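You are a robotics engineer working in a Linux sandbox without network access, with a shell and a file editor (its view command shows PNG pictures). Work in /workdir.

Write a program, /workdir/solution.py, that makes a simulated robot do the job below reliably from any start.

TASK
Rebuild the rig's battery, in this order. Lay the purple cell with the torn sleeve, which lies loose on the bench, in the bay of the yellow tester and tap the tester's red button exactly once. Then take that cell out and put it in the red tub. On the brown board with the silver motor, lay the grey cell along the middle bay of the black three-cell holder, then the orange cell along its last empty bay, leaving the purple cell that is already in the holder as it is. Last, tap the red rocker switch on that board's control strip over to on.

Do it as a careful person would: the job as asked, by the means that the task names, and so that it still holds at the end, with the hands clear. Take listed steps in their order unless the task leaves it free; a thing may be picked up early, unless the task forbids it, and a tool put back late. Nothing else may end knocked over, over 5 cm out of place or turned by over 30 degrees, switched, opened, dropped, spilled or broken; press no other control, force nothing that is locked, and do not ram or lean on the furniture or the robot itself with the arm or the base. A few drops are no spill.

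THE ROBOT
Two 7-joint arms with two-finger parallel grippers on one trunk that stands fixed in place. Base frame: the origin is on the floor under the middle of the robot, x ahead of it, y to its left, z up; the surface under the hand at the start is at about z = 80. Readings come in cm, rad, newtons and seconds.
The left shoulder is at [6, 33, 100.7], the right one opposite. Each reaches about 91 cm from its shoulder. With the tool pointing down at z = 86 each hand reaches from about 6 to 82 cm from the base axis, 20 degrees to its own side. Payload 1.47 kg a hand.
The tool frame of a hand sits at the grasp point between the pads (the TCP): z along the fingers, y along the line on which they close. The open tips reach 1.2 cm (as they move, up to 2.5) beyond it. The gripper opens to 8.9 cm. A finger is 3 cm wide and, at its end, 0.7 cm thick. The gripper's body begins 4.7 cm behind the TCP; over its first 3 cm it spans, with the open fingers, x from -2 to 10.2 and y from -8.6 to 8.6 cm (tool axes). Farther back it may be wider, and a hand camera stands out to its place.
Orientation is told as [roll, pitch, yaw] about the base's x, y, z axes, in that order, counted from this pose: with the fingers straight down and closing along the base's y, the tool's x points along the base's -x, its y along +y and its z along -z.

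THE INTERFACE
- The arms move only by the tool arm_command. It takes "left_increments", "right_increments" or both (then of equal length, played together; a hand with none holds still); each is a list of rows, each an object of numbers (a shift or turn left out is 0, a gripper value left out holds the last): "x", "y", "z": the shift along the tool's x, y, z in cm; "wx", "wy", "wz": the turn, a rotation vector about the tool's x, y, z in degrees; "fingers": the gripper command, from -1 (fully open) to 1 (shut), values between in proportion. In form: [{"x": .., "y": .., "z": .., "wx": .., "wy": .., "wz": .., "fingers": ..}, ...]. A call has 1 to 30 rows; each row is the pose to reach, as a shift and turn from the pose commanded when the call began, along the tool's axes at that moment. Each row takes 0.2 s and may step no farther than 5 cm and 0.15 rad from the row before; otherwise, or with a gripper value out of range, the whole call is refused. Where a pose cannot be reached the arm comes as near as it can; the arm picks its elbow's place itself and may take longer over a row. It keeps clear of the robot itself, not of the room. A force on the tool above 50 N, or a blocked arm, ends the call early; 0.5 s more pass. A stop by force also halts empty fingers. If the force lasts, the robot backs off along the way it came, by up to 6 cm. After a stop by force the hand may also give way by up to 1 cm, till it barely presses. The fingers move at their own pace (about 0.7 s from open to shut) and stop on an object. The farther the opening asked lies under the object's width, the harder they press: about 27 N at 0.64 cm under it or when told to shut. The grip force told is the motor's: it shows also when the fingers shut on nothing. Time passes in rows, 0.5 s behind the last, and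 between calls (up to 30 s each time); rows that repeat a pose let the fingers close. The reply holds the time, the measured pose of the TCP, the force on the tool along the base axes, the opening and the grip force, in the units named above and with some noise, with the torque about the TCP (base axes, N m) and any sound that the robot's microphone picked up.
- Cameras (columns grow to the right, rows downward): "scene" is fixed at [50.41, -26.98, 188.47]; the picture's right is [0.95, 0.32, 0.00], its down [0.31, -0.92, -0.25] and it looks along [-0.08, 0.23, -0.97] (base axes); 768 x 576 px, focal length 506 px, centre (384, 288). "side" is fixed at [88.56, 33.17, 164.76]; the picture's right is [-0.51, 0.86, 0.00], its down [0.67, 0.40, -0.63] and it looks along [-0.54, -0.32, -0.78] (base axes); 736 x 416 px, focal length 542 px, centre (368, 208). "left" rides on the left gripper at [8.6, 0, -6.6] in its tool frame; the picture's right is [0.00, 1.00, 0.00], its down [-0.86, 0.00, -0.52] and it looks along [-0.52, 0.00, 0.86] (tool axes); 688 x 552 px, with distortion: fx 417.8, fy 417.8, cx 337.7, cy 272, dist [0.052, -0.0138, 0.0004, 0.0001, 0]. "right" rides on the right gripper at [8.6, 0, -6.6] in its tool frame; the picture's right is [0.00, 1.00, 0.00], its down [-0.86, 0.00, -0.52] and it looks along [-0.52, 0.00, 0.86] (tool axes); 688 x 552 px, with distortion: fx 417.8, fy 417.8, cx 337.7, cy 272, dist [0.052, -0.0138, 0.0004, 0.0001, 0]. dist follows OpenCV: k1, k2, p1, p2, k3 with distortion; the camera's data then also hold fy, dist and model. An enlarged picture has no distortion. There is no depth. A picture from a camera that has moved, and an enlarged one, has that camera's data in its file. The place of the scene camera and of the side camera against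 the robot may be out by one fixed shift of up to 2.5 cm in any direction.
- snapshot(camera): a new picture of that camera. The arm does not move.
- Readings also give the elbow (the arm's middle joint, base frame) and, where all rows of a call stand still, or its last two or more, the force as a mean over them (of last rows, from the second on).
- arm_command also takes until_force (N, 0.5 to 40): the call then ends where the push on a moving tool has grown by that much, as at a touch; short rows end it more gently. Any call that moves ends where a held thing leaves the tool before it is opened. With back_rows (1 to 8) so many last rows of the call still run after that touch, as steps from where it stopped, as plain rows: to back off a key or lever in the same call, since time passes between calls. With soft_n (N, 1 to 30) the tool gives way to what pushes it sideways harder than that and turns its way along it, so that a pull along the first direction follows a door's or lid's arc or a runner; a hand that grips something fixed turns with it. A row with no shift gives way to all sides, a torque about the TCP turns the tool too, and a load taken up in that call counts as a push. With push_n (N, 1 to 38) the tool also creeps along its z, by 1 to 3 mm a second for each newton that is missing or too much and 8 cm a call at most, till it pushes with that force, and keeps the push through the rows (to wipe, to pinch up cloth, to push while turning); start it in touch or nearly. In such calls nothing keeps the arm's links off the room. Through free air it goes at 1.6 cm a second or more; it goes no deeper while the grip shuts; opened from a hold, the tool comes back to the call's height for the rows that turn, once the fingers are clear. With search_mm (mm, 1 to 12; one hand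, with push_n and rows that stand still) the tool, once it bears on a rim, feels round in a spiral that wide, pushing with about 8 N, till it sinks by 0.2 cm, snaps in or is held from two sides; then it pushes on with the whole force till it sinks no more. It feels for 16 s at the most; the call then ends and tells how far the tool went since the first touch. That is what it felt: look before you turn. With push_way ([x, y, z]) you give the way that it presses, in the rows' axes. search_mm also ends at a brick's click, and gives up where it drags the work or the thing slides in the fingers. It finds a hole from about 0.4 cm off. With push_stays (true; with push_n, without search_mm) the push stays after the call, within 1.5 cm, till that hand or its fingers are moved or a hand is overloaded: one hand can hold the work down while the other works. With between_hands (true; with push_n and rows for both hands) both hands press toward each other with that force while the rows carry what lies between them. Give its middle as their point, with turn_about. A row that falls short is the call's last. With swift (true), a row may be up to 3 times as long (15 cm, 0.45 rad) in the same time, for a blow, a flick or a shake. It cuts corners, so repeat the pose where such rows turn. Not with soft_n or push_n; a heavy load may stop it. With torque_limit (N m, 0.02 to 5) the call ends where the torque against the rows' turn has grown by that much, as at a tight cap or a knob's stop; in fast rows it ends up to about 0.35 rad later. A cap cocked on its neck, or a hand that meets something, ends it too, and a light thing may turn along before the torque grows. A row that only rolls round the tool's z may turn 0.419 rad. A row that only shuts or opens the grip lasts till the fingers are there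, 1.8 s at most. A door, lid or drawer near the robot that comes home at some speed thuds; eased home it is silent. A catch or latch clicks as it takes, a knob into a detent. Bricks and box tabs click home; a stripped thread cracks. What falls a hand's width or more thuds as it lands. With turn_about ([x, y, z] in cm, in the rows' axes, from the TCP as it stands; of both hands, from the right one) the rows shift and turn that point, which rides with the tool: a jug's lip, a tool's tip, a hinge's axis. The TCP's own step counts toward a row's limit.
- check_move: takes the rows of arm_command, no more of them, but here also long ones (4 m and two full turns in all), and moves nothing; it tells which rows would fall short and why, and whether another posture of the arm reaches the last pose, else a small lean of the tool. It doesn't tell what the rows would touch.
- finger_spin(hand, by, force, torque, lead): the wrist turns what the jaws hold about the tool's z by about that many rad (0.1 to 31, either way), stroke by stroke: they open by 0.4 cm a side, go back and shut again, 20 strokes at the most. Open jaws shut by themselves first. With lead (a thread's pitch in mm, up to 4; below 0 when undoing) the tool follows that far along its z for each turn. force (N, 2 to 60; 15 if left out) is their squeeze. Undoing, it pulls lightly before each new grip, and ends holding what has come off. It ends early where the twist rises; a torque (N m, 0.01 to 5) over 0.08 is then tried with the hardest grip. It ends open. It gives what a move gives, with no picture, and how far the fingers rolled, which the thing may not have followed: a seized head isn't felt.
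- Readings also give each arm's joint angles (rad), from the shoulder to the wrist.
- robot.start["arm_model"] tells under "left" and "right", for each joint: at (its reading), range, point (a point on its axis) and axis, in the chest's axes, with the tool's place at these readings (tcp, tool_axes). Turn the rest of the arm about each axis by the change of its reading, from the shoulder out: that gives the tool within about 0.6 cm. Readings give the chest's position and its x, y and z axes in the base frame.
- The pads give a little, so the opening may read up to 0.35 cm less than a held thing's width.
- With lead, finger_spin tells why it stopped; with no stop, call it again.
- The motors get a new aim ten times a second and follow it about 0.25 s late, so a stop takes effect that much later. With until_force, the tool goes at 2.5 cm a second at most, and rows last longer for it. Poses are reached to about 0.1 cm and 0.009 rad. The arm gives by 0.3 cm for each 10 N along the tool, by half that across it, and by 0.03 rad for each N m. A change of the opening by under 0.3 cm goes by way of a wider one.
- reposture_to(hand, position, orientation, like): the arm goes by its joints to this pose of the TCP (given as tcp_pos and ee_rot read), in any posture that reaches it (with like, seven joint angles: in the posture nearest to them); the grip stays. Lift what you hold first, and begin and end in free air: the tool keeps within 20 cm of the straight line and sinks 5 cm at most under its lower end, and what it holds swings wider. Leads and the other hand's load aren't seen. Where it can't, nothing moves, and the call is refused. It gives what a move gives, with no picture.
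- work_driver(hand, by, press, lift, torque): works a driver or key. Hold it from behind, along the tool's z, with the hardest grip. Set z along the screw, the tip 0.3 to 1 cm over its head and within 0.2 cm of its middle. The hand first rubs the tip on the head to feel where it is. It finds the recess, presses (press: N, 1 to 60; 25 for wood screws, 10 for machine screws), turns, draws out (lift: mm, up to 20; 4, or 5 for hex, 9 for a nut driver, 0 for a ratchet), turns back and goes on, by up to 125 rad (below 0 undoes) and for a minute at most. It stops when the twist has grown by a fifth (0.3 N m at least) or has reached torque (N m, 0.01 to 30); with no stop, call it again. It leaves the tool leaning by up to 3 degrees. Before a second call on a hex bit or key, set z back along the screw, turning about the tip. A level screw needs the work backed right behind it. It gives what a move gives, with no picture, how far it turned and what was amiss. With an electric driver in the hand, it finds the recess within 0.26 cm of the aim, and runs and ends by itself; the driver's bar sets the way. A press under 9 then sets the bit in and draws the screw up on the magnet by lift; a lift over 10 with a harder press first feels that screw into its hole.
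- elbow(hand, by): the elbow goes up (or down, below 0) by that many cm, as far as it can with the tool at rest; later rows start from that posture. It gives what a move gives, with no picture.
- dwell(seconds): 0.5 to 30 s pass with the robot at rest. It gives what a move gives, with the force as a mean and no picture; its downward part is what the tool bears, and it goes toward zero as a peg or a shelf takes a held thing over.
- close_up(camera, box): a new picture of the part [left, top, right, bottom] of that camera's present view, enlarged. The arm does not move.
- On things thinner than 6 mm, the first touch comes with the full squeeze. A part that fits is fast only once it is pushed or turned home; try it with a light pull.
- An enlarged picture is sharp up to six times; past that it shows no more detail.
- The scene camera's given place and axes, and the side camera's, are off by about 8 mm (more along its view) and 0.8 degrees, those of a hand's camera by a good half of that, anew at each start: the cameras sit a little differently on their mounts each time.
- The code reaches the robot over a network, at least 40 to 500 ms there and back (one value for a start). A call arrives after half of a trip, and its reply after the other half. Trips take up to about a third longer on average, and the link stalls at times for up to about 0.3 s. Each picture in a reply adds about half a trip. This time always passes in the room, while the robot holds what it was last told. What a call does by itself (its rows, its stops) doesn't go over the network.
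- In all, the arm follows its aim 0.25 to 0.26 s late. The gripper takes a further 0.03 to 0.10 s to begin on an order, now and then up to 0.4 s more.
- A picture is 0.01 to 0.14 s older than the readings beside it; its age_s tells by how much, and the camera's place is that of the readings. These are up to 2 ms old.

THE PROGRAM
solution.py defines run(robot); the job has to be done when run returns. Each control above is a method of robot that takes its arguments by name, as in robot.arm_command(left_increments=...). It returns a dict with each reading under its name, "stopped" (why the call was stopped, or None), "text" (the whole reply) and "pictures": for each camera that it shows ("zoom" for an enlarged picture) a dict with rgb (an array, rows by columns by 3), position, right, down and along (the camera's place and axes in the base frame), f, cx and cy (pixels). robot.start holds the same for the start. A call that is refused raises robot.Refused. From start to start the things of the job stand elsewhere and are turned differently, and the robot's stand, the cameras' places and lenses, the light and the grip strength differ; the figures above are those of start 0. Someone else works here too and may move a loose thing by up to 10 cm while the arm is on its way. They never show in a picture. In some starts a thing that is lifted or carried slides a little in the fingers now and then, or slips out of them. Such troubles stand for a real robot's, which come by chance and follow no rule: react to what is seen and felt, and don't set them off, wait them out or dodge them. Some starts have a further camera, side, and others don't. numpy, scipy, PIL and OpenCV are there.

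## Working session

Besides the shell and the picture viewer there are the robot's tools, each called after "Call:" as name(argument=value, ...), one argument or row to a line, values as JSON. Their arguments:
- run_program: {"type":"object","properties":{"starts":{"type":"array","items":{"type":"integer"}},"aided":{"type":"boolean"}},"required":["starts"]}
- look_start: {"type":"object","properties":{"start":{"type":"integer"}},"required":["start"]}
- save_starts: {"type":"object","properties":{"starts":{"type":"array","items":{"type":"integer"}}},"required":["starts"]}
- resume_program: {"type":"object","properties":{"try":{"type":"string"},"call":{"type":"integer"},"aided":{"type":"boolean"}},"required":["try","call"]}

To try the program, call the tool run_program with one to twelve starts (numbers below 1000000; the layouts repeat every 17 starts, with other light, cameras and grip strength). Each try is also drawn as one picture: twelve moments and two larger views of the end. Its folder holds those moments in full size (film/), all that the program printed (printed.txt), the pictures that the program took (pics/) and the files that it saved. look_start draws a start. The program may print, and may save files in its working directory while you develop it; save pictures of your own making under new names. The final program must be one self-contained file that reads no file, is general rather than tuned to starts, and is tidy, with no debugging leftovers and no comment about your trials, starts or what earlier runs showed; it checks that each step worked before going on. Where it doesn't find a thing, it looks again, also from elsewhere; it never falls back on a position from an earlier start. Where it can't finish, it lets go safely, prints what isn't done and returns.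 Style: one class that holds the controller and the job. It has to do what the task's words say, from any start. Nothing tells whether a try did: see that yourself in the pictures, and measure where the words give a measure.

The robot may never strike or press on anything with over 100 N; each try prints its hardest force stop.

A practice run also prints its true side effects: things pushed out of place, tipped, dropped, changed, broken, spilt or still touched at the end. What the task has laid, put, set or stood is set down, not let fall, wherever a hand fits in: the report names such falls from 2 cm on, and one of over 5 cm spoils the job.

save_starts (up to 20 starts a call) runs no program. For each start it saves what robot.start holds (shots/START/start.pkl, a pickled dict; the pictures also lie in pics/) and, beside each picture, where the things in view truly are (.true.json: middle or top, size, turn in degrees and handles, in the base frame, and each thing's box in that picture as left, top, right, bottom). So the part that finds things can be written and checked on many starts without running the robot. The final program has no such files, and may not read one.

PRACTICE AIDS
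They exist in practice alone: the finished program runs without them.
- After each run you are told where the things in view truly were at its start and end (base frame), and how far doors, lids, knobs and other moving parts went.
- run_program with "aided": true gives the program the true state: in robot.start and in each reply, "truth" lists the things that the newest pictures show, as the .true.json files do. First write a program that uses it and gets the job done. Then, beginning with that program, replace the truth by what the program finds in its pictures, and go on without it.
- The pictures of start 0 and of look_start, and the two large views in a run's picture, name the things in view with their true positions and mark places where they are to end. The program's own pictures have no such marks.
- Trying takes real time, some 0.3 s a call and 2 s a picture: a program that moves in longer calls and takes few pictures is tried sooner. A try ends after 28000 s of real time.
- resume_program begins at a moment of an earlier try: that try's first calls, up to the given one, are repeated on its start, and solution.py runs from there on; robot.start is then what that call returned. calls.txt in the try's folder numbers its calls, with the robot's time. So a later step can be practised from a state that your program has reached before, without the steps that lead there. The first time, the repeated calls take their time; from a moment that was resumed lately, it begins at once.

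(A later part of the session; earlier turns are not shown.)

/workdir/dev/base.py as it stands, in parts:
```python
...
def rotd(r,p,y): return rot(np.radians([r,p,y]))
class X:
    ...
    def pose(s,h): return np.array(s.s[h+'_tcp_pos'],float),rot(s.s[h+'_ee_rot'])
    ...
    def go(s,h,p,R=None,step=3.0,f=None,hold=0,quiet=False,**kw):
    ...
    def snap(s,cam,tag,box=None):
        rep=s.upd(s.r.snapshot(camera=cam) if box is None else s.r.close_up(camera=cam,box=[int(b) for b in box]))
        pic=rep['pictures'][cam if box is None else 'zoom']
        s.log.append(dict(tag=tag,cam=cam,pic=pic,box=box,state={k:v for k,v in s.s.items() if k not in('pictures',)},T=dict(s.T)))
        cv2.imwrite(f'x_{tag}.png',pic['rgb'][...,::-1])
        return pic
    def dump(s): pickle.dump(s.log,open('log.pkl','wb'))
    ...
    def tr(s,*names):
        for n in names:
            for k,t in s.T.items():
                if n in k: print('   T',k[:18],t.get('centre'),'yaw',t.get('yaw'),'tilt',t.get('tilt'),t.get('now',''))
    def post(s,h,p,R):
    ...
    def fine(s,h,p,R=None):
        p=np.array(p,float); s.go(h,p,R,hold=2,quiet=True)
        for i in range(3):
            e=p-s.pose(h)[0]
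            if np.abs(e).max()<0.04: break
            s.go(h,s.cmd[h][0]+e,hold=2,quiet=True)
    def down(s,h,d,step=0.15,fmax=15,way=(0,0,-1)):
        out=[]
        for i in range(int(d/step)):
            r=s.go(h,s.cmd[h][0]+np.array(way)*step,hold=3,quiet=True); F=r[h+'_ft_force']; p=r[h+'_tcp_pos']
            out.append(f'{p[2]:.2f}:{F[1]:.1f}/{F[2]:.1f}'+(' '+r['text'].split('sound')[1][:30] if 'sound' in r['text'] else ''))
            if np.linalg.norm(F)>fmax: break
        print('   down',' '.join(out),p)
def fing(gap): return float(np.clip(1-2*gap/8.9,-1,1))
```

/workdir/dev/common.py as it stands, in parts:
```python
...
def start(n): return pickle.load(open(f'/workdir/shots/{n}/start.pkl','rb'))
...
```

View /workdir/dev/v.png

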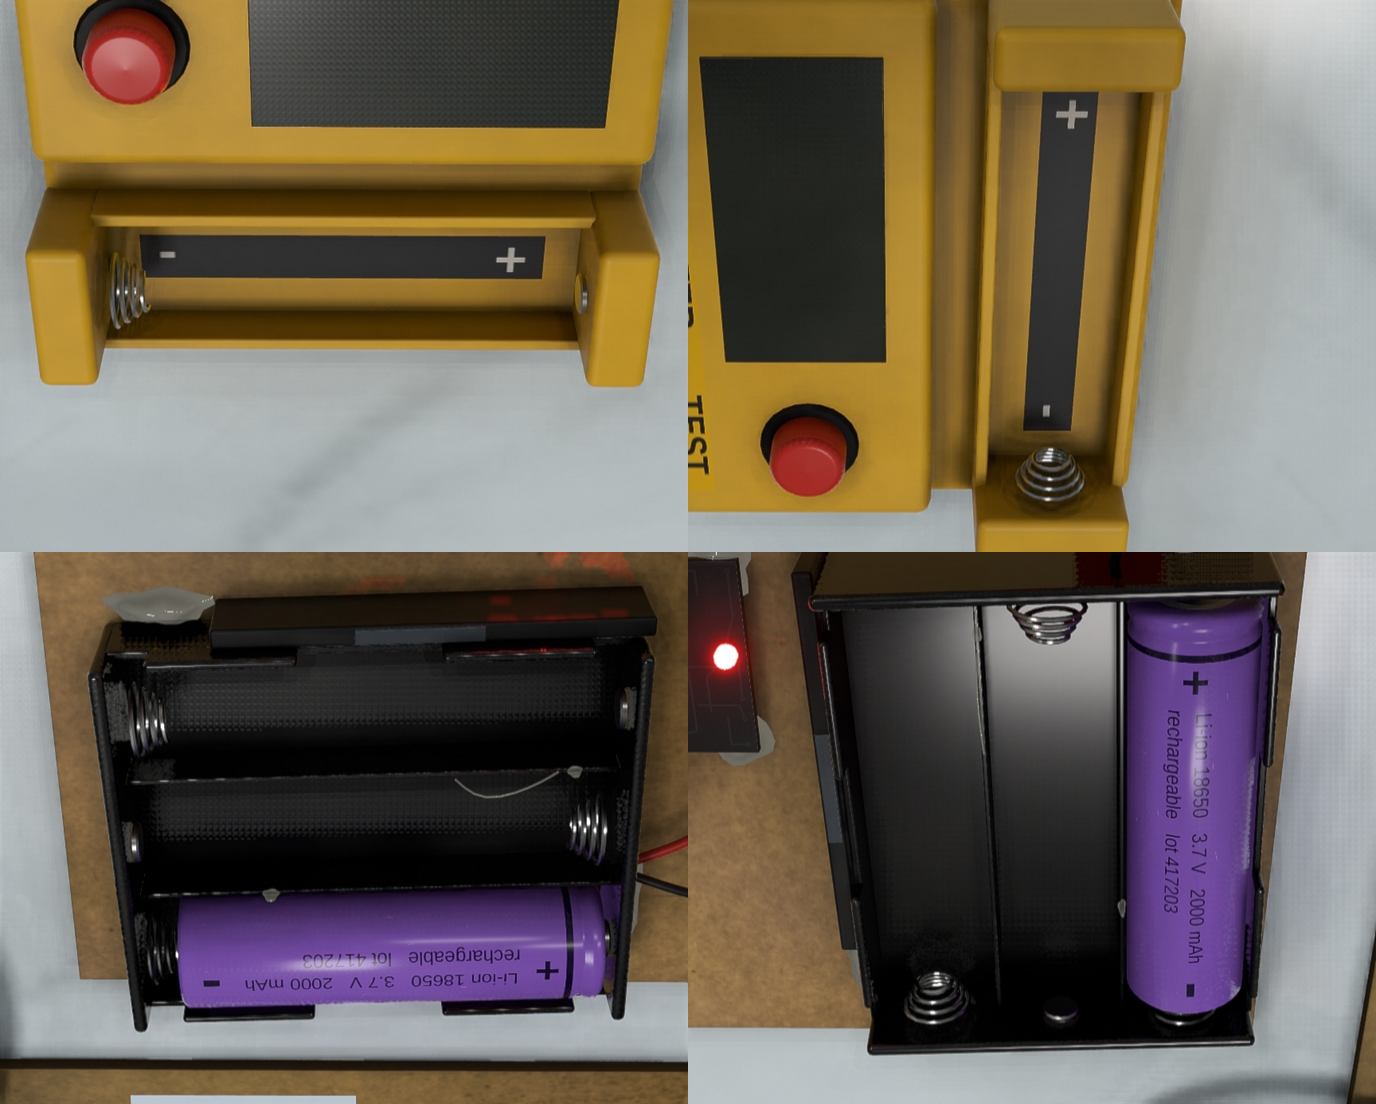

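View /workdir/dev/v2.png

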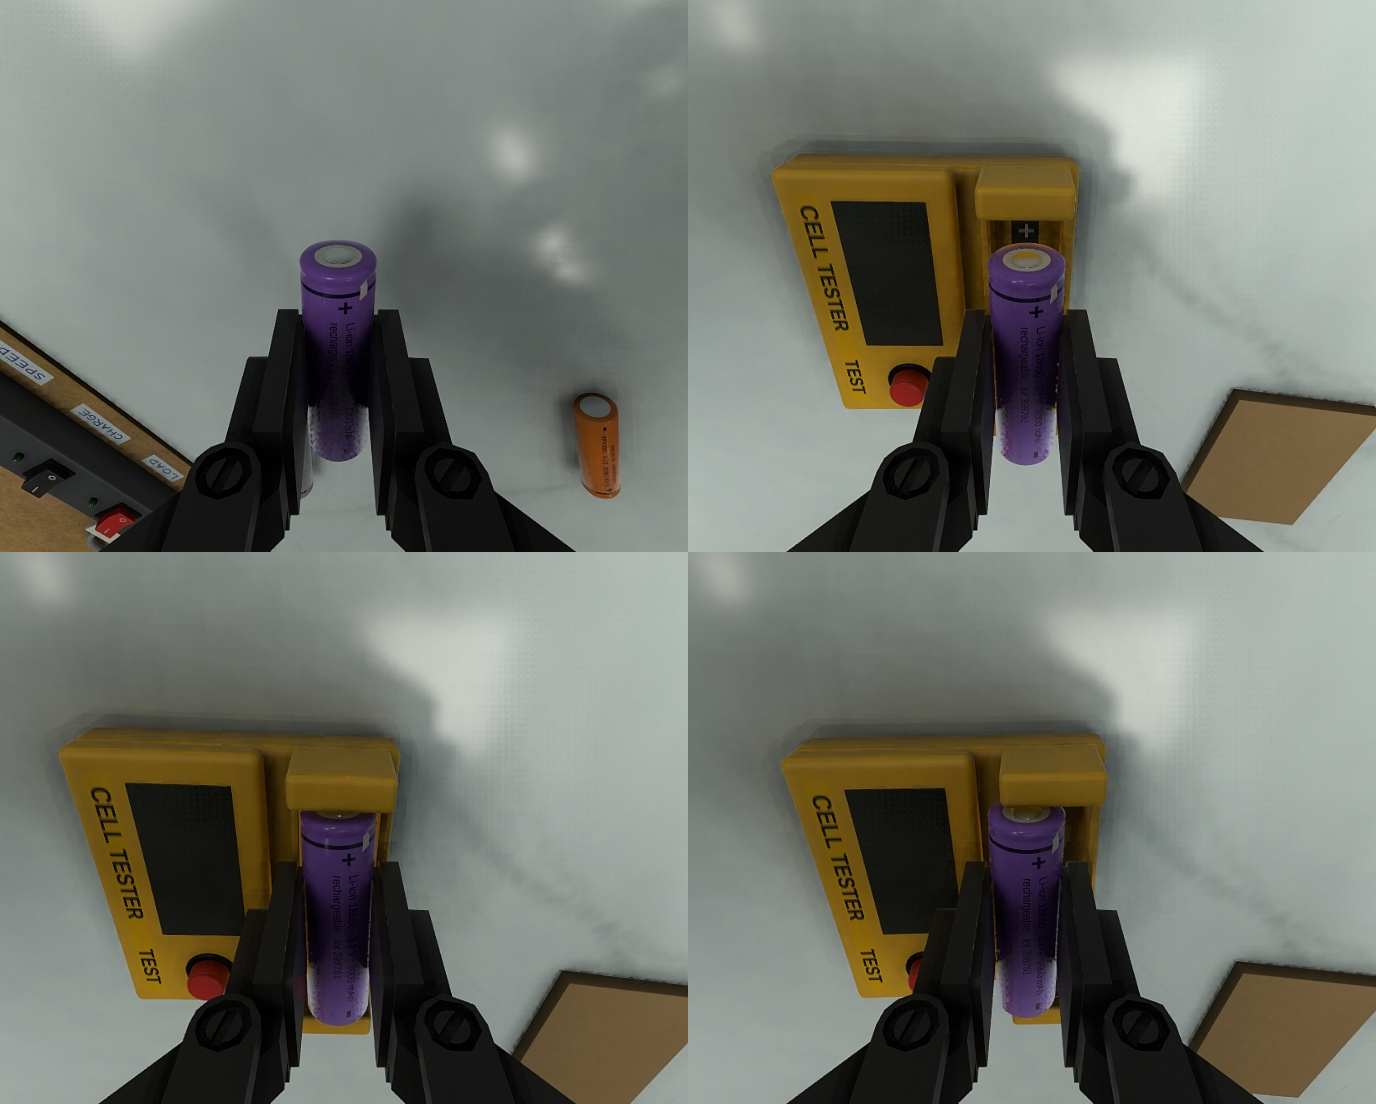

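```bash
cd /workdir; cat > dev/e5.py <<'EOF'
def run(robot):
    x=X(robot); h='right'
    bay=np.array([48.05,-16.8,81.3]); c=x.T['lithium cell with the torn sleeve']
    x.post('left',[30,45,105],rotd(0,0,0))
    P=np.array(c['centre']); yaw=c['yaw']+180
    x.post(h,P+[0,0,10],rotd(0,0,yaw)); x.go(h,P+[0,0,8],f=fing(4),hold=3,quiet=True)
    x.fine(h,[P[0],P[1],83.1]); x.go(h,x.cmd[h][0],f=1,hold=4)
    x.go(h,P+[0,0,8],hold=2,quiet=True)
    for y in (-240,-170,-90): x.go(h,[38,-4,89],rotd(0,0,y),quiet=True)
    x.go(h,[bay[0],bay[1],88],quiet=True)
    x.fine(h,[bay[0],bay[1]-0.25,86]); x.snap(h,'over'); x.tr('torn')
    x.down(h,2.6,fmax=12); x.snap(h,'in'); x.tr('torn','tester')
    x.go(h,x.pose(h)[0]+[0,0,0.05],f=fing(2.8),hold=4); x.go(h,x.cmd[h][0]+[0,0,2.5],hold=2,quiet=True); x.snap(h,'rel'); x.tr('torn','tester')
    x.go(h,x.cmd[h][0],f=1,hold=4,quiet=True)
    x.fine(h,[bay[0],bay[1]-1.3,86.8]); x.down(h,2.4,0.1,30); x.snap(h,'pressed'); x.tr('torn','tester')
    x.go(h,[bay[0],bay[1]-1.3,87],quiet=True); x.snap(h,'after'); x.tr('torn','tester')
    x.fine(h,[bay[0],bay[1]+1.6,86.2]); x.down(h,2.4,0.1,20); x.go(h,[bay[0],bay[1],88],quiet=True); x.snap(h,'after2'); x.tr('torn','tester','test button')
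    B=x.T['test button']['centre']
    x.go(h,[B[0],B[1],87],quiet=True); x.fine(h,[B[0],B[1],85.4]); x.down(h,1.5,0.07,12); x.snap(h,'button'); x.tr('test button')
    print(x.go(h,[B[0],B[1],88])['text']); x.snap(h,'button2'); x.tr('test button','cell tester')
    x.dump()
EOF
cat dev/base.py dev/kin.py dev/e5.py > solution.py
```

```text
(no output)
```

Call:
run_program(
  starts=[0],
  aided=true,
)

```text
start 0: the program ran to its end; ended at 157 s after 113 calls; force stops 0; side effects: none; picture: runs/007_start0/film.png
truly, at the start (base frame, cm): lithium cell with the torn sleeve middle [40.2, 13.4, 80.9], turned -123.0 degrees; tester bay top [48.0, -16.8, 81.3], turned -90.0 degrees; test button middle [44.1, -19.9, 82.3], slid to -0.0 (shut 0.0, open 0.2); spent cell tub middle [35.8, -45.1, 82.0], turned -19.0 degrees; grey lithium cell middle [48.6, 22.0, 80.9], turned 59.0 degrees; centre holder bay top [69.6, -2.8, 80.4], turned -88.0 degrees; orange lithium cell middle [35.0, 30.4, 80.9], turned 76.0 degrees; front holder bay top [67.6, -2.4, 80.4], turned -88.0 degrees; load switch middle [58.8, 20.0, 82.4], turned to -12.0 degrees (shut -12.0, open 12.0); cell tester middle [45.4, -17.0, 81.5], turned -90.0 degrees; tester bay spring middle [48.0, -20.2, 82.2], slid to -0.16 (shut -0.2, open 0.1); charge switch middle [58.8, 15.5, 82.4], turned to -12.0 degrees (shut -12.0, open 12.0); speed dial middle [58.8, 10.5, 82.9], turned to 0.0 degrees (shut 0.0, open 240.0); fibreboard offcut middle [58.0, 35.0, 80.1], turned -20.0 degrees; fan test button middle [58.8, 4.8, 82.5], slid to -0.0 (shut 0.0, open 0.2); battery board middle [64.0, 8.5, 82.2], turned -90.0 degrees
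truly, at the end (base frame, cm): lithium cell with the torn sleeve middle [48.2, -17.0, 82.2], turned 89.0 degrees; tester bay top [48.2, -17.0, 81.3], turned -91.0 degrees; test button middle [44.2, -20.0, 82.3], slid to -0.0 (shut 0.0, open 0.2); spent cell tub middle [35.8, -45.1, 82.0], turned -19.0 degrees; grey lithium cell middle [48.6, 22.0, 80.9], turned 59.0 degrees; centre holder bay top [69.6, -2.8, 80.4], turned -88.0 degrees; orange lithium cell middle [35.0, 30.4, 80.9], turned 76.0 degrees; front holder bay top [67.6, -2.4, 80.4], turned -88.0 degrees; load switch middle [58.8, 20.0, 82.4], turned to -12.0 degrees (shut -12.0, open 12.0); tester bay spring middle [48.1, -20.6, 82.2], slid to -0.02 (shut -0.2, open 0.1); cell tester middle [45.6, -17.1, 81.5], turned -91.0 degrees; fibreboard mounting pad middle [59.0, -26.5, 80.3], turned -98.0 degrees; front holder bay spring middle [67.7, -5.8, 81.4], slid to -0.16 (shut -0.2, open 0.1); fan test button middle [58.8, 4.8, 82.5], slid to -0.0 (shut 0.0, open 0.2); red motor wire middle [65.7, 4.3, 83.8]; purple lithium cell middle [71.5, -2.2, 81.4], turned 92.0 degrees
truly, parts that move: test button slides from 0 (shut) to 2 (open) mm: -0 at the start, -0 to 2 on the way, -0 at the end; load switch turns from -12 (shut) to 12 (open) degrees: -12 at the start, -12 to -12 on the way, -12 at the end; tester bay spring slides from -2 (shut) to 1 (open) mm: -1.6 at the start, -1.6 to -0.2 on the way, -0.2 at the end; charge switch turns from -12 (shut) to 12 (open) degrees: -12 at the start, -12 to -12 on the way, -12 at the end; speed dial turns from 0 (shut) to 240 (open) degrees: 0 at the start, 0 to 0 on the way, 0 at the end; fan test button slides from 0 (shut) to 2 (open) mm: -0 at the start,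 -0 to -0 on the way, -0 at the end; front holder bay spring slides from -2 (shut) to 1 (open) mm: -1.6 at the start, -1.6 to -1.6 on the way, -1.6 at the end; back holder bay spring slides from -2 (shut) to 1 (open) mm: -0.1 at the start, -0.1 to -0.1 on the way, -0.1 at the end
 89.0 tilt 10 
   T tester bay None yaw -92.0 tilt None 
   T cell tester [45.6, -17.1, 81.5] yaw -92.0 tilt 0 
   T tester bay spring [48.0, -20.2, 82.2] yaw None tilt None -0.16
   T lithium cell with  [48.1, -17.0, 82.2] yaw 89.0 tilt 3 
   T tester bay None yaw -92.0 tilt None 
   T cell tester [45.6, -17.1, 81.5] yaw -92.0 tilt 0 
   T tester bay spring [48.0, -20.2, 82.2] yaw None tilt None -0.16
   down 86.12:-0.4/0.5 86.01:-0.3/-0.4 85.91:1.0/-1.5 85.82:-0.1/0.2 85.72:-0.3/0.5 85.61:-0.4/0.0 85.56:0.0/1.1 85.54:0.4/2.6 85.53:1.0/3.7 85.52:1.1/5.7 85.51:-0.6/7.4 85.50:-0.6/8.5 85.50:-0.7/10.7 85.51:-1.4/13.6 85.51:-1.3/13.9 85.51:-1.8/16.3 85.51:-2.2/19.0 85.50:-2.2/19.7 85.50:-3.2/22.2 [48.3, -15.15, 85.5]
   T lithium cell with  [48.2, -17.0, 82.2] yaw 89.0 tilt 6 
   T tester bay None yaw -91.0 tilt None 
   T cell tester [45.6, -17.1, 81.5] yaw -91.0 tilt 0 
   T tester bay spring [48.0, -20.2, 82.2] yaw None tilt None -0.16
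   T test button [44.2, -20.0, 82.3] yaw None tilt None -0.0
   T fan test button [58.8, 4.8, 82.5] yaw None tilt None -0.0
   down 85.37:0.2/-0.1 85.28:0.4/-0.5 85.19:-1.5/-0.2 85.19:-0.3/-0.1 85.05:0.0/0.7 85.01:-0.3/1.1 84.95:-0.3/2.3 84.91:0.6/1.7 84.86:0.4/2.0 84.85:-0.6/1.7 84.84:-0.8/4.7 84.84:-0.3/4.2 84.83:-2.0/6.9 84.83:-1.9/9.5 84.82:-3.1/13.6 [44.13, -19.95, 84.82]
   T test button [44.2, -20.0, 82.1] yaw None tilt None 0.2
   T fan test button [58.8, 4.8, 82.5] yaw None tilt None -0.0
go r [ 44.2 -20.   88. ] -> [44.15, -19.94, 88.11] [0.003, 0.002, -1.572] F [1.2, 0.6, -0.3] gap 0.0 21.4  
time_s: 156.6
left_tcp_pos: [29.98, 44.98, 105.0]
left_ee_rot: [0.0, -0.002, 0.0]
left_ft_force: [0.0, -0.7, 0.2]
left_ft_torque: [0.01, -0.03, 0.01]
left_finger_gap: 8.88
left_grasp_force: 0.1
left_joint angles: [-0.497, -0.735, 0.023, 2.423, 0.016, 1.452, 2.66]
left_elbow: [-7.5, 25.38, 126.01]
right_tcp_pos: [44.15, -19.94, 88.11]
right_ee_rot: [0.003, 0.002, -1.572]
right_ft_force: [1.2, 0.6, -0.3]
right_ft_torque: [0.04, 0.0, 0.0]
right_finger_gap: 0.0
right_grasp_force: 21.4
right_joint angles: [0.695, -0.108, -0.363, 2.419, -0.052, 0.822, -1.199]
right_elbow: [8.48, -33.14, 130.35]
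right joints allow a turn about the tool's z of: [4.189, -1.92]
chest position: [0.01, 0.02, 100.7]
chest axes: [[1.0, 0.0, 0.0], [0.0, 1.0, 0.0], [0.0, 0.0, 1.0]]
   T test button [44.2, -20.0, 82.3] yaw None tilt None -0.0
   T fan test button [58.8, 4.8, 82.5] yaw None tilt None -0.0
   T cell tester [45.6, -17.1, 81.5] yaw -91.0 tilt 0
```

```bash
cd /workdir; head -32 runs/007_start0/printed.txt | cut -c1-500; tail -5 runs/007_start0/calls.txt; python3 -c "
import cv2,numpy as np
R='runs/007_start0/'
a=[cv2.resize(cv2.imread(R+f'x_{n}.png'),(516,414)) for n in ('in','rel','after','after2','button','button2')]
cv2.imwrite('dev/v2.png',np.vstack([np.hstack(a[:3]),np.hstack(a[3:])]))
"
```

```text
post l [ 30.  45. 105.] -> [29.96, 44.96, 105.01] [0.0, -0.002, 0.002] [-0.46 -0.73  0.    2.42  0.    1.45  2.68] [-0.497, -0.735, 0.023, 2.423, 0.016, 1.454, 2.662] 6.5 None
post r [40.2 13.4 90.9] -> [40.24, 13.43, 90.88] [-0.003, -0.002, 0.997] [ 1.05  0.41 -0.13  1.68  0.06  1.06  3.02] [1.08, 0.412, -0.169, 1.676, 0.075, 1.061, 3.033] 6.9 None
go r [40.26 13.29 83.08] -> [40.22, 13.36, 83.05] [0.0, 0.002, 0.997] F [0.0, -0.4, 0.2] gap 1.84 26.5  
   T lithium cell with  [48.0, -17.1, 83.9] yaw 90.0 tilt 1 
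   down 85.86:0.5/0.1 85.82:-0.1/-0.6 85.81:0.4/2.5 85.69:1.2/3.7 85.65:1.7/4.5 85.53:1.8/5.8 85.44:3.5/5.4 84.77:-0.4/-1.5 84.68:0.7/-0.5 84.65:-0.2/2.0 84.58:-0.4/3.6 84.57:-3.0/6.7 84.57:-1.1/8.8 84.57:-1.1/12.3 [48.12, -16.99, 84.57]
   T lithium cell with  [48.1, -17.0, 82.4] yaw 90.0 tilt 1 
   T tester bay None yaw -92.0 tilt None 
   T cell tester [45.6, -17.2, 81.5] yaw -92.0 tilt 0 
   T tester bay spring [48.0, -20.2, 82.2] yaw None tilt None -0.16
go r [ 48.12 -16.99  84.62] -> [48.05, -17.04, 84.67] [0.003, 0.002, -1.574] F [-0.8, -0.9, -0.5] gap 2.78 0.0  
   T lithium cell with  [48.1, -17.0, 82.4] yaw 90.0 tilt 1 
   T tester bay None yaw -92.0 tilt None 
   T cell tester [45.6, -17.2, 81.5] yaw -92.0 tilt 0 
   T tester bay spring [48.0, -20.2, 82.2] yaw None tilt None -0.16
   down 86.71:0.6/0.0 86.60:-0.2/-0.5 86.48:0.4/-0.2 86.40:-0.7/0.0 86.28:0.2/-0.6 86.19:0.6/-0.1 86.07:0.3/0.2 85.98:-1.0/0.1 85.78:0.5/-0.3 85.72:0.0/1.4 85.65:-0.2/0.9 85.59:-0.1/2.7 85.51:-0.4/2.5 85.50:0.0/3.9 85.50:0.1/5.6 85.49:-1.3/8.4 85.48:-2.5/9.1 85.48:-2.6/10.6 85.52:-2.4/11.2 85.52:-2.2/13.9 85.52:-3.0/15.8 85.50:-2.7/19.2 85.50:-3.3/20.6 [48.27, -18.15, 85.5]
   T lithium cell with  [48.2, -17.0, 82.2] yaw 89.0 tilt 10 
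   T tester bay None yaw -92.0 tilt None 
   T cell tester [45.6, -17.1, 81.5] yaw -92.0 tilt 0 
   T tester bay spring [48.0, -20.2, 82.2] yaw None tilt None -0.16
   T lithium cell with  [48.1, -17.0, 82.2] yaw 89.0 tilt 3 
   T tester bay None yaw -92.0 tilt None 
   T cell tester [45.6, -17.1, 81.5] yaw -92.0 tilt 0 
   T tester bay spring [48.0, -20.2, 82.2] yaw None tilt None -0.16
   down 86.12:-0.4/0.5 86.01:-0.3/-0.4 85.91:1.0/-1.5 85.82:-0.1/0.2 85.72:-0.3/0.5 85.61:-0.4/0.0 85.56:0.0/1.1 85.54:0.4/2.6 85.53:1.0/3.7 85.52:1.1/5.7 85.51:-0.6/7.4 85.50:-0.6/8.5 85.50:-0.7/10.7 85.51:-1.4/13.6 85.51:-1.3/13.9 85.51:-1.8/16.3 85.51:-2.2/19.0 85.50:-2.2/19.7 85.50:-3.2/22.2 [48.3, -15.15, 85.5]
   T lithium cell with  [48.2, -17.0, 82.2] yaw 89.0 tilt 6 
   T tester bay None yaw -91.0 tilt None 
   T cell tester [45.6, -17.1, 81.5] yaw -91.0 tilt 0 
   T tester bay spring [48.0, -20.2, 82.2] yaw None tilt None -0.16
   T test button [44.2, -20.0, 82.3] yaw None tilt None -0.0
   T fan test button [58.8, 4.8, 82.5] yaw None tilt None -0.0
   down 85.37:0.2/-0.1 85.28:0.4/-0.5 85.19:-1.5/-0.2 85.19:-0.3/-0.1 85.05:0.0/0.7 85.01:-0.3/1.1 84.95:-0.3/2.3 84.91:0.6/1.7 84.86:0.4/2.0 84.85:-0.6/1.7 84.84:-0.8/4.7 84.84:-0.3/4.2 84.83:-2.0/6.9 84.83:-1.9/9.5 84.82:-3.1/13.6 [44.13, -19.95, 84.82]
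   T test button [44.2, -20.0, 82.1] yaw None tilt None 0.2
109 154.1 s arm_command
110 155.5 s arm_command
111 155.6 s snapshot
112 156.6 s arm_command
113 156.7 s snapshot
```

View /workdir/dev/v2.png

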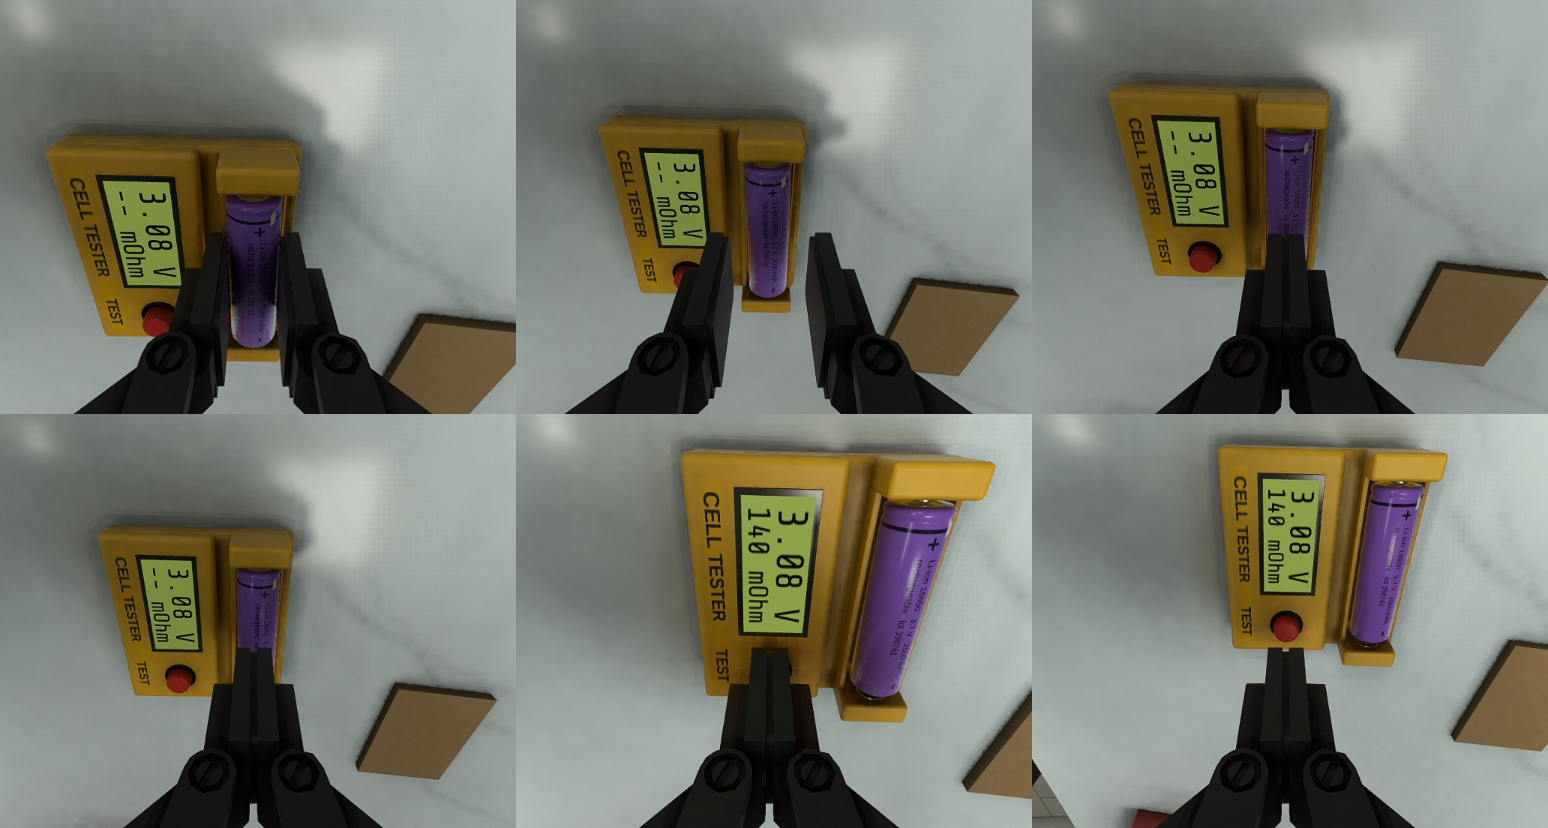

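```bash
cd /workdir; cat > dev/e6.py <<'EOF'
def lean(R,toward,deg): 
    return Rot.from_rotvec(np.cross(toward,[0,0,1.])*np.radians(deg)).as_matrix()@R
def run(robot):
    if 'arm_model' not in robot.start:
        import pickle; robot.start['arm_model']=pickle.load(open('/workdir/shots/0/start.pkl','rb'))['arm_model']
    x=X(robot); h='right'
    C=np.array([48.2,-17.0,82.22])
    x.go(h,[C[0],C[1],92],f=fing(3.0),hold=3)
    d=np.array([0.6,-0.8,0]); a=np.degrees(np.arctan2(d[1],d[0]))
    for deg in (45,):
        R=lean(rotd(0,0,a),d,deg); print(R.round(2))
        tip=np.array([42.6,-14.5,81.93]); z=R[:,2]
        x.post('left',tip-z*2.5+[0,0,12],R); x.go('left',x.cmd['left'][0],f=1,hold=4)
        x.go('left',tip-z*2.5+[0,0,3],hold=2)
        x.go('left',tip-z*2.5+[0,0,-1],step=0.3,until_force=5)
    x.snap('scene','s1'); x.snap('left','l1')
    x.go(h,[C[0],C[1],87],hold=2); x.snap(h,'r1')
    x.fine(h,[C[0],C[1],84.65]); x.go(h,x.cmd[h][0],f=1,hold=4); x.snap(h,'r2'); x.snap('side','s2')
    x.down(h,2.5,0.1,40,(0,0,1)); x.snap(h,'r3'); x.tr('torn','cell tester'); print(x.s['left_ft_force'])
    x.go(h,[C[0],C[1],90],hold=2);  x.snap(h,'r4'); x.tr('torn','cell tester')
    x.dump()
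EOF
cat dev/base.py dev/kin.py dev/e6.py > solution.py
```

```text
(no output)
```

Call:
resume_program(
  try="007_start0",
  call=113,
  aided=true,
)

```text
start 0: the program ran to its end; ended at 211 s after 44 calls; force stops 0; side effects: cell is still touched; picture: runs/008_start0/film.png
truly, at the start (base frame, cm): lithium cell with the torn sleeve middle [40.2, 13.4, 80.9], turned -123.0 degrees; tester bay top [48.0, -16.8, 81.3], turned -90.0 degrees; test button middle [44.1, -19.9, 82.3], slid to -0.0 (shut 0.0, open 0.2); spent cell tub middle [35.8, -45.1, 82.0], turned -19.0 degrees; grey lithium cell middle [48.6, 22.0, 80.9], turned 59.0 degrees; centre holder bay top [69.6, -2.8, 80.4], turned -88.0 degrees; orange lithium cell middle [35.0, 30.4, 80.9], turned 76.0 degrees; front holder bay top [67.6, -2.4, 80.4], turned -88.0 degrees; load switch middle [58.8, 20.0, 82.4], turned to -12.0 degrees (shut -12.0, open 12.0); cell tester middle [45.4, -17.0, 81.5], turned -90.0 degrees; tester bay spring middle [48.0, -20.2, 82.2], slid to -0.16 (shut -0.2, open 0.1); charge switch middle [58.8, 15.5, 82.4], turned to -12.0 degrees (shut -12.0, open 12.0); speed dial middle [58.8, 10.5, 82.9], turned to 0.0 degrees (shut 0.0, open 240.0); fibreboard offcut middle [58.0, 35.0, 80.1], turned -20.0 degrees; fan test button middle [58.8, 4.8, 82.5], slid to -0.0 (shut 0.0, open 0.2); battery board middle [64.0, 8.5, 82.2], turned -90.0 degrees
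truly, at the end (base frame, cm): lithium cell with the torn sleeve middle [48.2, -17.0, 87.7], turned 90.0 degrees; tester bay top [49.4, -16.9, 81.3], turned -89.0 degrees; test button middle [45.5, -20.1, 82.3], slid to -0.0 (shut 0.0, open 0.2); spent cell tub middle [35.8, -45.1, 82.0], turned -19.0 degrees; grey lithium cell middle [48.6, 22.0, 80.9], turned 59.0 degrees; centre holder bay top [69.6, -2.8, 80.4], turned -88.0 degrees; orange lithium cell middle [35.0, 30.4, 80.9], turned 76.0 degrees; front holder bay top [67.6, -2.4, 80.4], turned -88.0 degrees; load switch middle [58.8, 20.0, 82.4], turned to -12.0 degrees (shut -12.0, open 12.0); cell tester middle [46.9, -17.2, 81.5], turned -89.0 degrees; fibreboard mounting pad middle [59.0, -26.5, 80.3], turned -98.0 degrees; fan test button middle [58.8, 4.8, 82.5], slid to -0.0 (shut 0.0, open 0.2); red motor wire middle [65.7, 4.3, 83.8]; purple lithium cell middle [71.5, -2.2, 81.4], turned 92.0 degrees; black current sensor link wire middle [66.2, 4.0, 81.0]; speed dial middle [58.8, 10.5, 82.9], turned to 0.0 degrees (shut 0.0, open 240.0)
truly, parts that move: test button slides from 0 (shut) to 2 (open) mm: -0 at the start, -0 to 2 on the way, -0 at the end; load switch turns from -12 (shut) to 12 (open) degrees: -12 at the start, -12 to -12 on the way, -12 at the end; tester bay spring slides from -2 (shut) to 1 (open) mm: -1.6 at the start, -1.6 to 0 on the way, -0.1 at the end; charge switch turns from -12 (shut) to 12 (open) degrees: -12 at the start, -12 to -12 on the way, -12 at the end; speed dial turns from 0 (shut) to 240 (open) degrees: 0 at the start, 0 to 0 on the way, 0 at the end; fan test button slides from 0 (shut) to 2 (open) mm: -0 at the start, -0 to -0 on the way, -0 at the end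; front holder bay spring slides from -2 (shut) to 1 (open) mm: -1.6 at the start, -1.6 to -1.6 on the way, -1.6 at the end; back holder bay spring slides from -2 (shut) to 1 (open) mm: -0.1 at the start, -0.1 to -0.1 on the way, -0.1 at the end
go r [ 48.2 -17.   92. ] -> [48.23, -17.05, 91.93] [0.002, 0.002, -1.573] F [0.2, 1.6, -0.6] gap 2.99 0.0  
[[-0.42  0.8   0.42]
 [ 0.57  0.6  -0.57]
 [-0.71  0.   -0.71]]
post l [ 41.54 -13.09  95.7 ] -> [41.54, -13.12, 95.69] [0.003, -0.787, -0.927] [ 0.98  0.09 -0.    2.36  0.39 -0.1   2.79] [0.981, 0.089, -0.016, 2.365, 0.298, -0.103, 2.873] 2.5 None
go l [ 41.54 -13.09  95.7 ] -> [41.53, -13.09, 95.73] [0.005, -0.787, -0.932] F [0.0, 0.2, -0.4] gap 0.0 21.4  
go l [ 41.54 -13.09  86.7 ] -> [41.58, -13.19, 86.76] [0.004, -0.787, -0.932] F [-0.2, 0.2, -0.2] gap 0.0 21.4  
go l [ 41.54 -13.09  82.7 ] -> [41.52, -13.14, 84.68] [0.005, -0.787, -0.932] F [-0.7, -0.3, 0.1] gap 0.0 21.4 stopped in row 10 (left hand): the force on the tool changed by as much as was asked; the  
go r [ 48.2 -17.   87. ] -> [48.21, -17.04, 86.95] [0.002, 0.002, -1.573] F [-0.4, 0.1, 0.8] gap 2.99 0.0  
go r [ 48.22 -16.99  84.6 ] -> [48.18, -17.05, 84.6] [0.002, 0.002, -1.573] F [0.0, -1.1, -0.1] gap 1.79 26.8  
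   down 84.65:-0.1/0.1 84.78:-0.4/-0.3 84.90:-0.7/-1.4 84.95:0.2/-1.0 85.11:0.5/-1.0 85.17:-0.2/-1.5 85.17:0.6/-1.0 85.27:0.1/-1.9 85.40:0.1/-1.2 85.49:0.4/-1.6 85.65:0.4/-0.5 85.71:-0.1/-1.2 85.83:-0.1/-0.8 85.92:0.1/-1.8 86.03:-0.1/-2.2 86.13:0.2/-1.4 86.25:0.1/-1.6 86.30:-0.4/-1.6 86.40:-0.1/-0.9 86.57:-0.5/-1.0 86.61:-0.1/-0.8 86.78:0.6/-1.9 86.83:0.4/-0.7 86.99:-0.2/-1.7 87.08:0.4/-0.9 [48.22, -17.0, 87.08]
   T lithium cell with  [48.2, -16.9, 84.7] yaw 90.0 tilt 5 
   T cell tester [46.1, -17.1, 82.7] yaw -90.0 tilt 21 
[0.7, 0.1, -0.3]
go r [ 48.2 -17.   90. ] -> [48.2, -17.04, 90.09] [0.002, 0.002, -1.573] F [-0.2, -0.2, -1.0] gap 1.79 27.0  
   T lithium cell with  [48.2, -17.0, 87.7] yaw 90.0 tilt 5 
   T cell tester [46.9, -17.2, 81.5] yaw -89.0 tilt 0
```

```bash
cd /workdir; python3 -c "
import cv2,numpy as np
R='runs/008_start0/'
a=[cv2.resize(cv2.imread(R+f'x_{n}.png'),(688,516)) for n in ('s2','l1','r2','r3')]
cv2.imwrite('dev/v2.png',np.vstack([np.hstack(a[:2]),np.hstack(a[2:])]))
"
```

```text
(no output)
```

View /workdir/dev/v2.png

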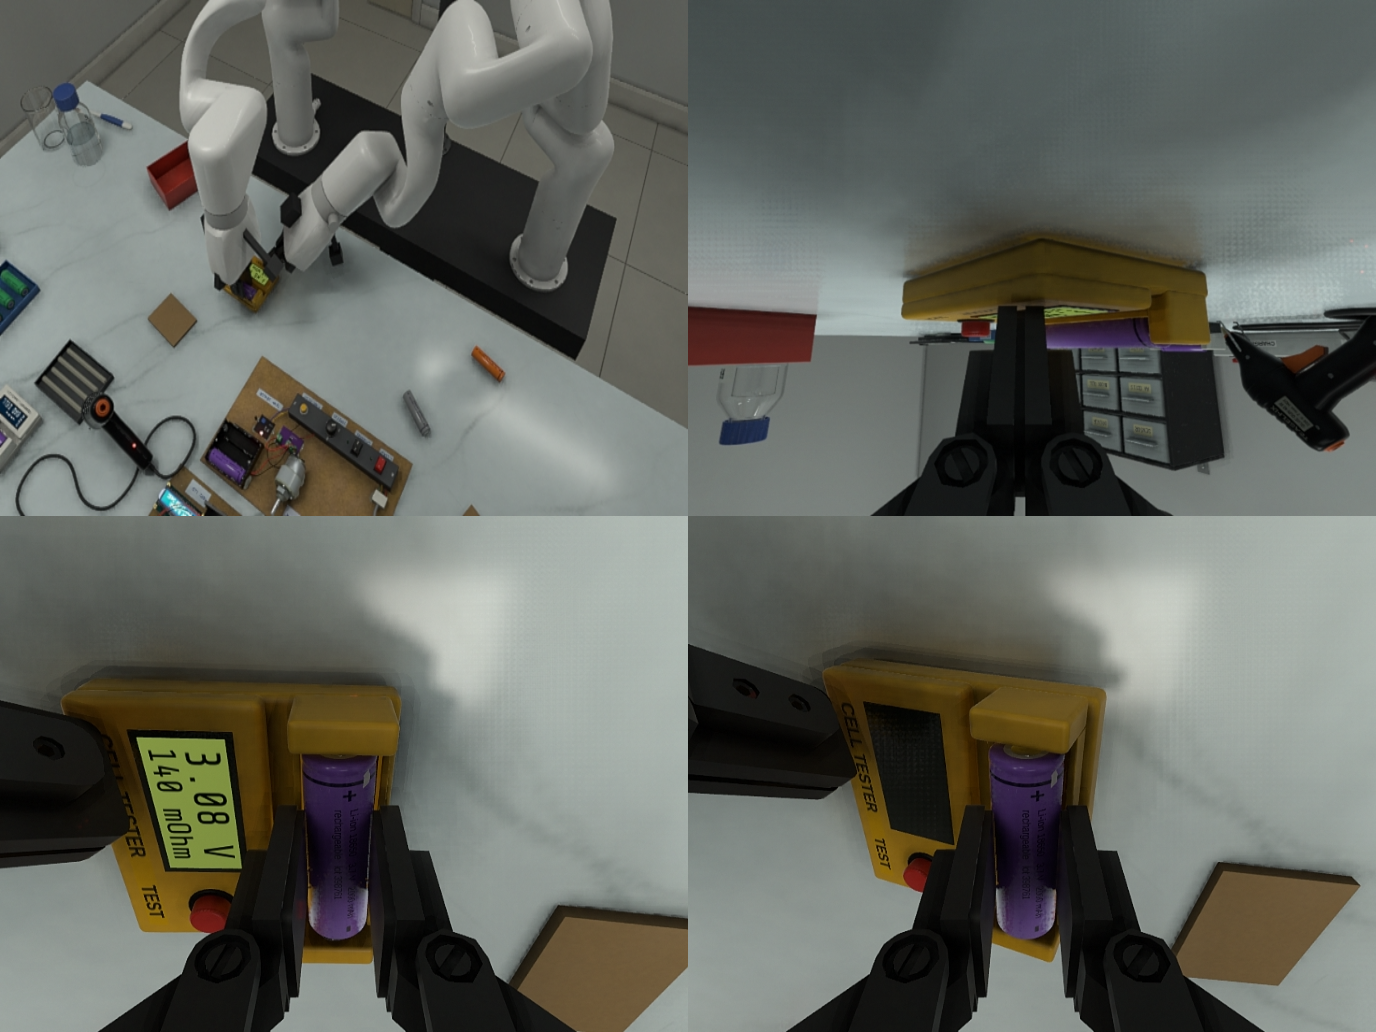

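```bash
cd /workdir; cat > dev/e7.py <<'EOF'
def run(robot):
    x=X(robot); h='right'
    C=np.array([48.2,-17.0,82.22]); R=rotd(0,0,-91); u=np.array([0.017,1,0])
    G=C-u*1.7
    x.go(h,[G[0],G[1],87],R,f=fing(2.4),hold=3)
    x.fine(h,[G[0],G[1],85.8]); x.snap(h,'r0')
    x.go(h,[G[0],G[1],84.0],step=0.15,until_force=3)
    x.go(h,x.cmd[h][0],f=1,hold=4); x.snap(h,'r1')
    p=x.pose(h)[0]; piv=np.array([p[0],p[1],84.58-2.48])-u*1.5
    ax=np.cross(u,[0,0,1.])
    p0=np.array([p[0],p[1],84.58])
    for deg in (0,2,4,6,8,10,12,14,16,18):
        Q=Rot.from_rotvec(ax*np.radians(deg)).as_matrix()
        r=x.go(h,piv+Q@(p0-piv)-[0,0,1.1],Q@R,hold=3); print(r[h+'_ft_torque'])
        if deg in (6,12,18): x.snap(h,f'd{deg}'); x.tr('torn','cell tester')
    x.down(h,2.6,0.2,40,(0,0,1)); x.snap(h,'r3'); x.tr('torn','cell tester')
    x.go(h,[G[0],G[1],90],R,hold=2);  x.snap(h,'r4'); x.tr('torn','cell tester')
    x.dump()
EOF
cat dev/base.py dev/kin.py dev/e7.py > solution.py
```

```text
(no output)
```

Call:
resume_program(
  try="007_start0",
  call=113,
  aided=true,
)

```text
start 0: the program ran to its end; ended at 199 s after 36 calls; force stops 0; side effects: cell is still touched; picture: runs/009_start0/film.png
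truly, at the start (base frame, cm): lithium cell with the torn sleeve middle [40.2, 13.4, 80.9], turned -123.0 degrees; tester bay top [48.0, -16.8, 81.3], turned -90.0 degrees; test button middle [44.1, -19.9, 82.3], slid to -0.0 (shut 0.0, open 0.2); spent cell tub middle [35.8, -45.1, 82.0], turned -19.0 degrees; grey lithium cell middle [48.6, 22.0, 80.9], turned 59.0 degrees; centre holder bay top [69.6, -2.8, 80.4], turned -88.0 degrees; orange lithium cell middle [35.0, 30.4, 80.9], turned 76.0 degrees; front holder bay top [67.6, -2.4, 80.4], turned -88.0 degrees; load switch middle [58.8, 20.0, 82.4], turned to -12.0 degrees (shut -12.0, open 12.0); cell tester middle [45.4, -17.0, 81.5], turned -90.0 degrees; tester bay spring middle [48.0, -20.2, 82.2], slid to -0.16 (shut -0.2, open 0.1); charge switch middle [58.8, 15.5, 82.4], turned to -12.0 degrees (shut -12.0, open 12.0); speed dial middle [58.8, 10.5, 82.9], turned to 0.0 degrees (shut 0.0, open 240.0); fibreboard offcut middle [58.0, 35.0, 80.1], turned -20.0 degrees; fan test button middle [58.8, 4.8, 82.5], slid to -0.0 (shut 0.0, open 0.2); battery board middle [64.0, 8.5, 82.2], turned -90.0 degrees
truly, at the end (base frame, cm): lithium cell with the torn sleeve middle [48.2, -17.0, 87.6], turned 89.0 degrees; tester bay top [48.1, -17.2, 81.3], turned -92.0 degrees; test button middle [44.2, -20.2, 82.3], slid to -0.0 (shut 0.0, open 0.2); spent cell tub middle [35.8, -45.1, 82.0], turned -19.0 degrees; grey lithium cell middle [48.6, 22.0, 80.9], turned 59.0 degrees; centre holder bay top [69.6, -2.8, 80.4], turned -88.0 degrees; orange lithium cell middle [35.0, 30.4, 80.9], turned 76.0 degrees; front holder bay top [67.6, -2.4, 80.4], turned -88.0 degrees; load switch middle [58.8, 20.0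, 82.4], turned to -12.0 degrees (shut -12.0, open 12.0); cell tester middle [45.6, -17.4, 81.5], turned -92.0 degrees; fibreboard mounting pad middle [59.0, -26.5, 80.3], turned -98.0 degrees; fan test button middle [58.8, 4.8, 82.5], slid to -0.0 (shut 0.0, open 0.2); red motor wire middle [65.7, 4.3, 83.8]; purple lithium cell middle [71.5, -2.2, 81.4], turned 92.0 degrees; glue gun middle [78.0, -20.9, 85.8], turned -90.0 degrees; black current sensor link wire middle [66.2, 4.0, 81.0]
truly, parts that move: test button slides from 0 (shut) to 2 (open) mm: -0 at the start, -0 to -0 on the way, -0 at the end; load switch turns from -12 (shut) to 12 (open) degrees: -12 at the start, -12 to -12 on the way, -12 at the end; tester bay spring slides from -2 (shut) to 1 (open) mm: -1.6 at the start, -1.6 to 0.9 on the way, -1.6 at the end; charge switch turns from -12 (shut) to 12 (open) degrees: -12 at the start, -12 to -12 on the way, -12 at the end; speed dial turns from 0 (shut) to 240 (open) degrees: 0 at the start, 0 to 0 on the way, 0 at the end; fan test button slides from 0 (shut) to 2 (open) mm: -0 at the start, -0 to -0 on the way, -0 at the end
.587] F [0.0, -0.3, 0.4] gap 2.41 0.5 stopped in row 11 (right hand): the force on the tool changed by as much as was asked; the 
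go r [ 48.18 -18.76  84.48] -> [48.21, -18.75, 84.59] [-0.005, -0.002, -1.587] F [-0.6, 0.0, 2.1] gap 1.79 26.8  
go r [ 48.21 -18.75  83.48] -> [48.29, -18.74, 84.6] [0.005, 0.002, -1.586] F [-7.1, -4.0, 19.4] gap 1.79 27.1  
[-0.15, 0.15, 0.02]
go r [ 48.21 -18.84  83.53] -> [48.31, -18.79, 84.6] [0.008, 0.021, -1.588] F [-6.9, -2.8, 20.3] gap 1.79 26.2  
[-0.39, 0.23, -0.05]
go r [ 48.21 -18.93  83.58] -> [48.33, -18.89, 84.63] [0.008, 0.066, -1.593] F [-3.9, -1.9, 18.0] gap 1.79 27.2  
[-0.3, 0.15, -0.03]
go r [ 48.21 -19.02  83.62] -> [48.38, -18.94, 84.66] [0.007, 0.098, -1.588] F [-7.1, -1.7, 21.6] gap 1.79 27.1  
[-0.33, 0.22, -0.05]
   T lithium cell with  [48.4, -16.9, 82.4] yaw 89.0 tilt 7 
   T cell tester [45.7, -17.1, 81.5] yaw -91.0 tilt 0 
go r [ 48.2  -19.11  83.66] -> [48.36, -19.07, 84.71] [0.012, 0.136, -1.59] F [-5.1, -1.7, 19.0] gap 1.79 26.3  
[-0.29, 0.11, -0.03]
go r [ 48.2 -19.2  83.7] -> [48.37, -19.15, 84.71] [0.01, 0.173, -1.585] F [-5.6, -1.8, 19.7] gap 1.79 26.9  
[-0.2, 0.14, -0.09]
go r [ 48.2  -19.3   83.74] -> [48.36, -19.24, 84.78] [0.014, 0.209, -1.585] F [-4.5, -0.7, 17.3] gap 1.79 27.0  
[-0.19, 0.11, -0.01]
   T lithium cell with  [48.4, -17.0, 82.8] yaw 89.0 tilt 12 
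   T cell tester [45.7, -17.1, 81.5] yaw -91.0 tilt 0 
go r [ 48.2  -19.39  83.77] -> [48.39, -19.32, 84.81] [0.01, 0.242, -1.587] F [-5.0, -1.8, 17.6] gap 1.79 27.0  
[-0.16, 0.13, -0.06]
go r [ 48.2  -19.49  83.8 ] -> [48.42, -19.43, 84.81] [0.012, 0.277, -1.585] F [-2.8, 0.2, 16.9] gap 1.79 26.8  
[-0.12, 0.02, 0.03]
go r [ 48.2  -19.59  83.82] -> [48.4, -19.53, 84.83] [0.011, 0.314, -1.585] F [-4.9, -1.6, 18.0] gap 1.79 27.1  
[-0.12, 0.08, 0.05]
   T lithium cell with  [48.5, -17.1, 83.1] yaw 89.0 tilt 18 
   T cell tester [45.8, -17.1, 81.5] yaw -91.0 tilt 0 
   down 84.83:0.2/15.9 84.83:-0.4/11.4 84.83:-0.1/8.9 84.83:0.6/5.2 84.83:0.7/0.0 85.08:0.0/-0.6 85.25:0.5/-0.2 85.40:-0.3/-0.9 85.59:0.6/0.2 85.81:0.7/-0.1 86.01:-0.3/0.6 86.18:0.9/-0.1 86.40:-0.5/-1.0 [48.24, -19.55, 86.4]
   T lithium cell with  [48.3, -17.1, 84.7] yaw 89.0 tilt 18 
   T cell tester [45.6, -17.4, 81.5] yaw -92.0 tilt 0 
go r [ 48.17 -18.7   90.  ] -> [48.15, -18.79, 89.99] [0.005, -0.003, -1.586] F [-0.4, 0.4, 0.0] gap 1.79 27.2  
   T lithium cell with  [48.2, -17.0, 87.6] yaw 89.0 tilt 5 
   T cell tester [45.6, -17.4, 81.5] yaw -92.0 tilt 0
```

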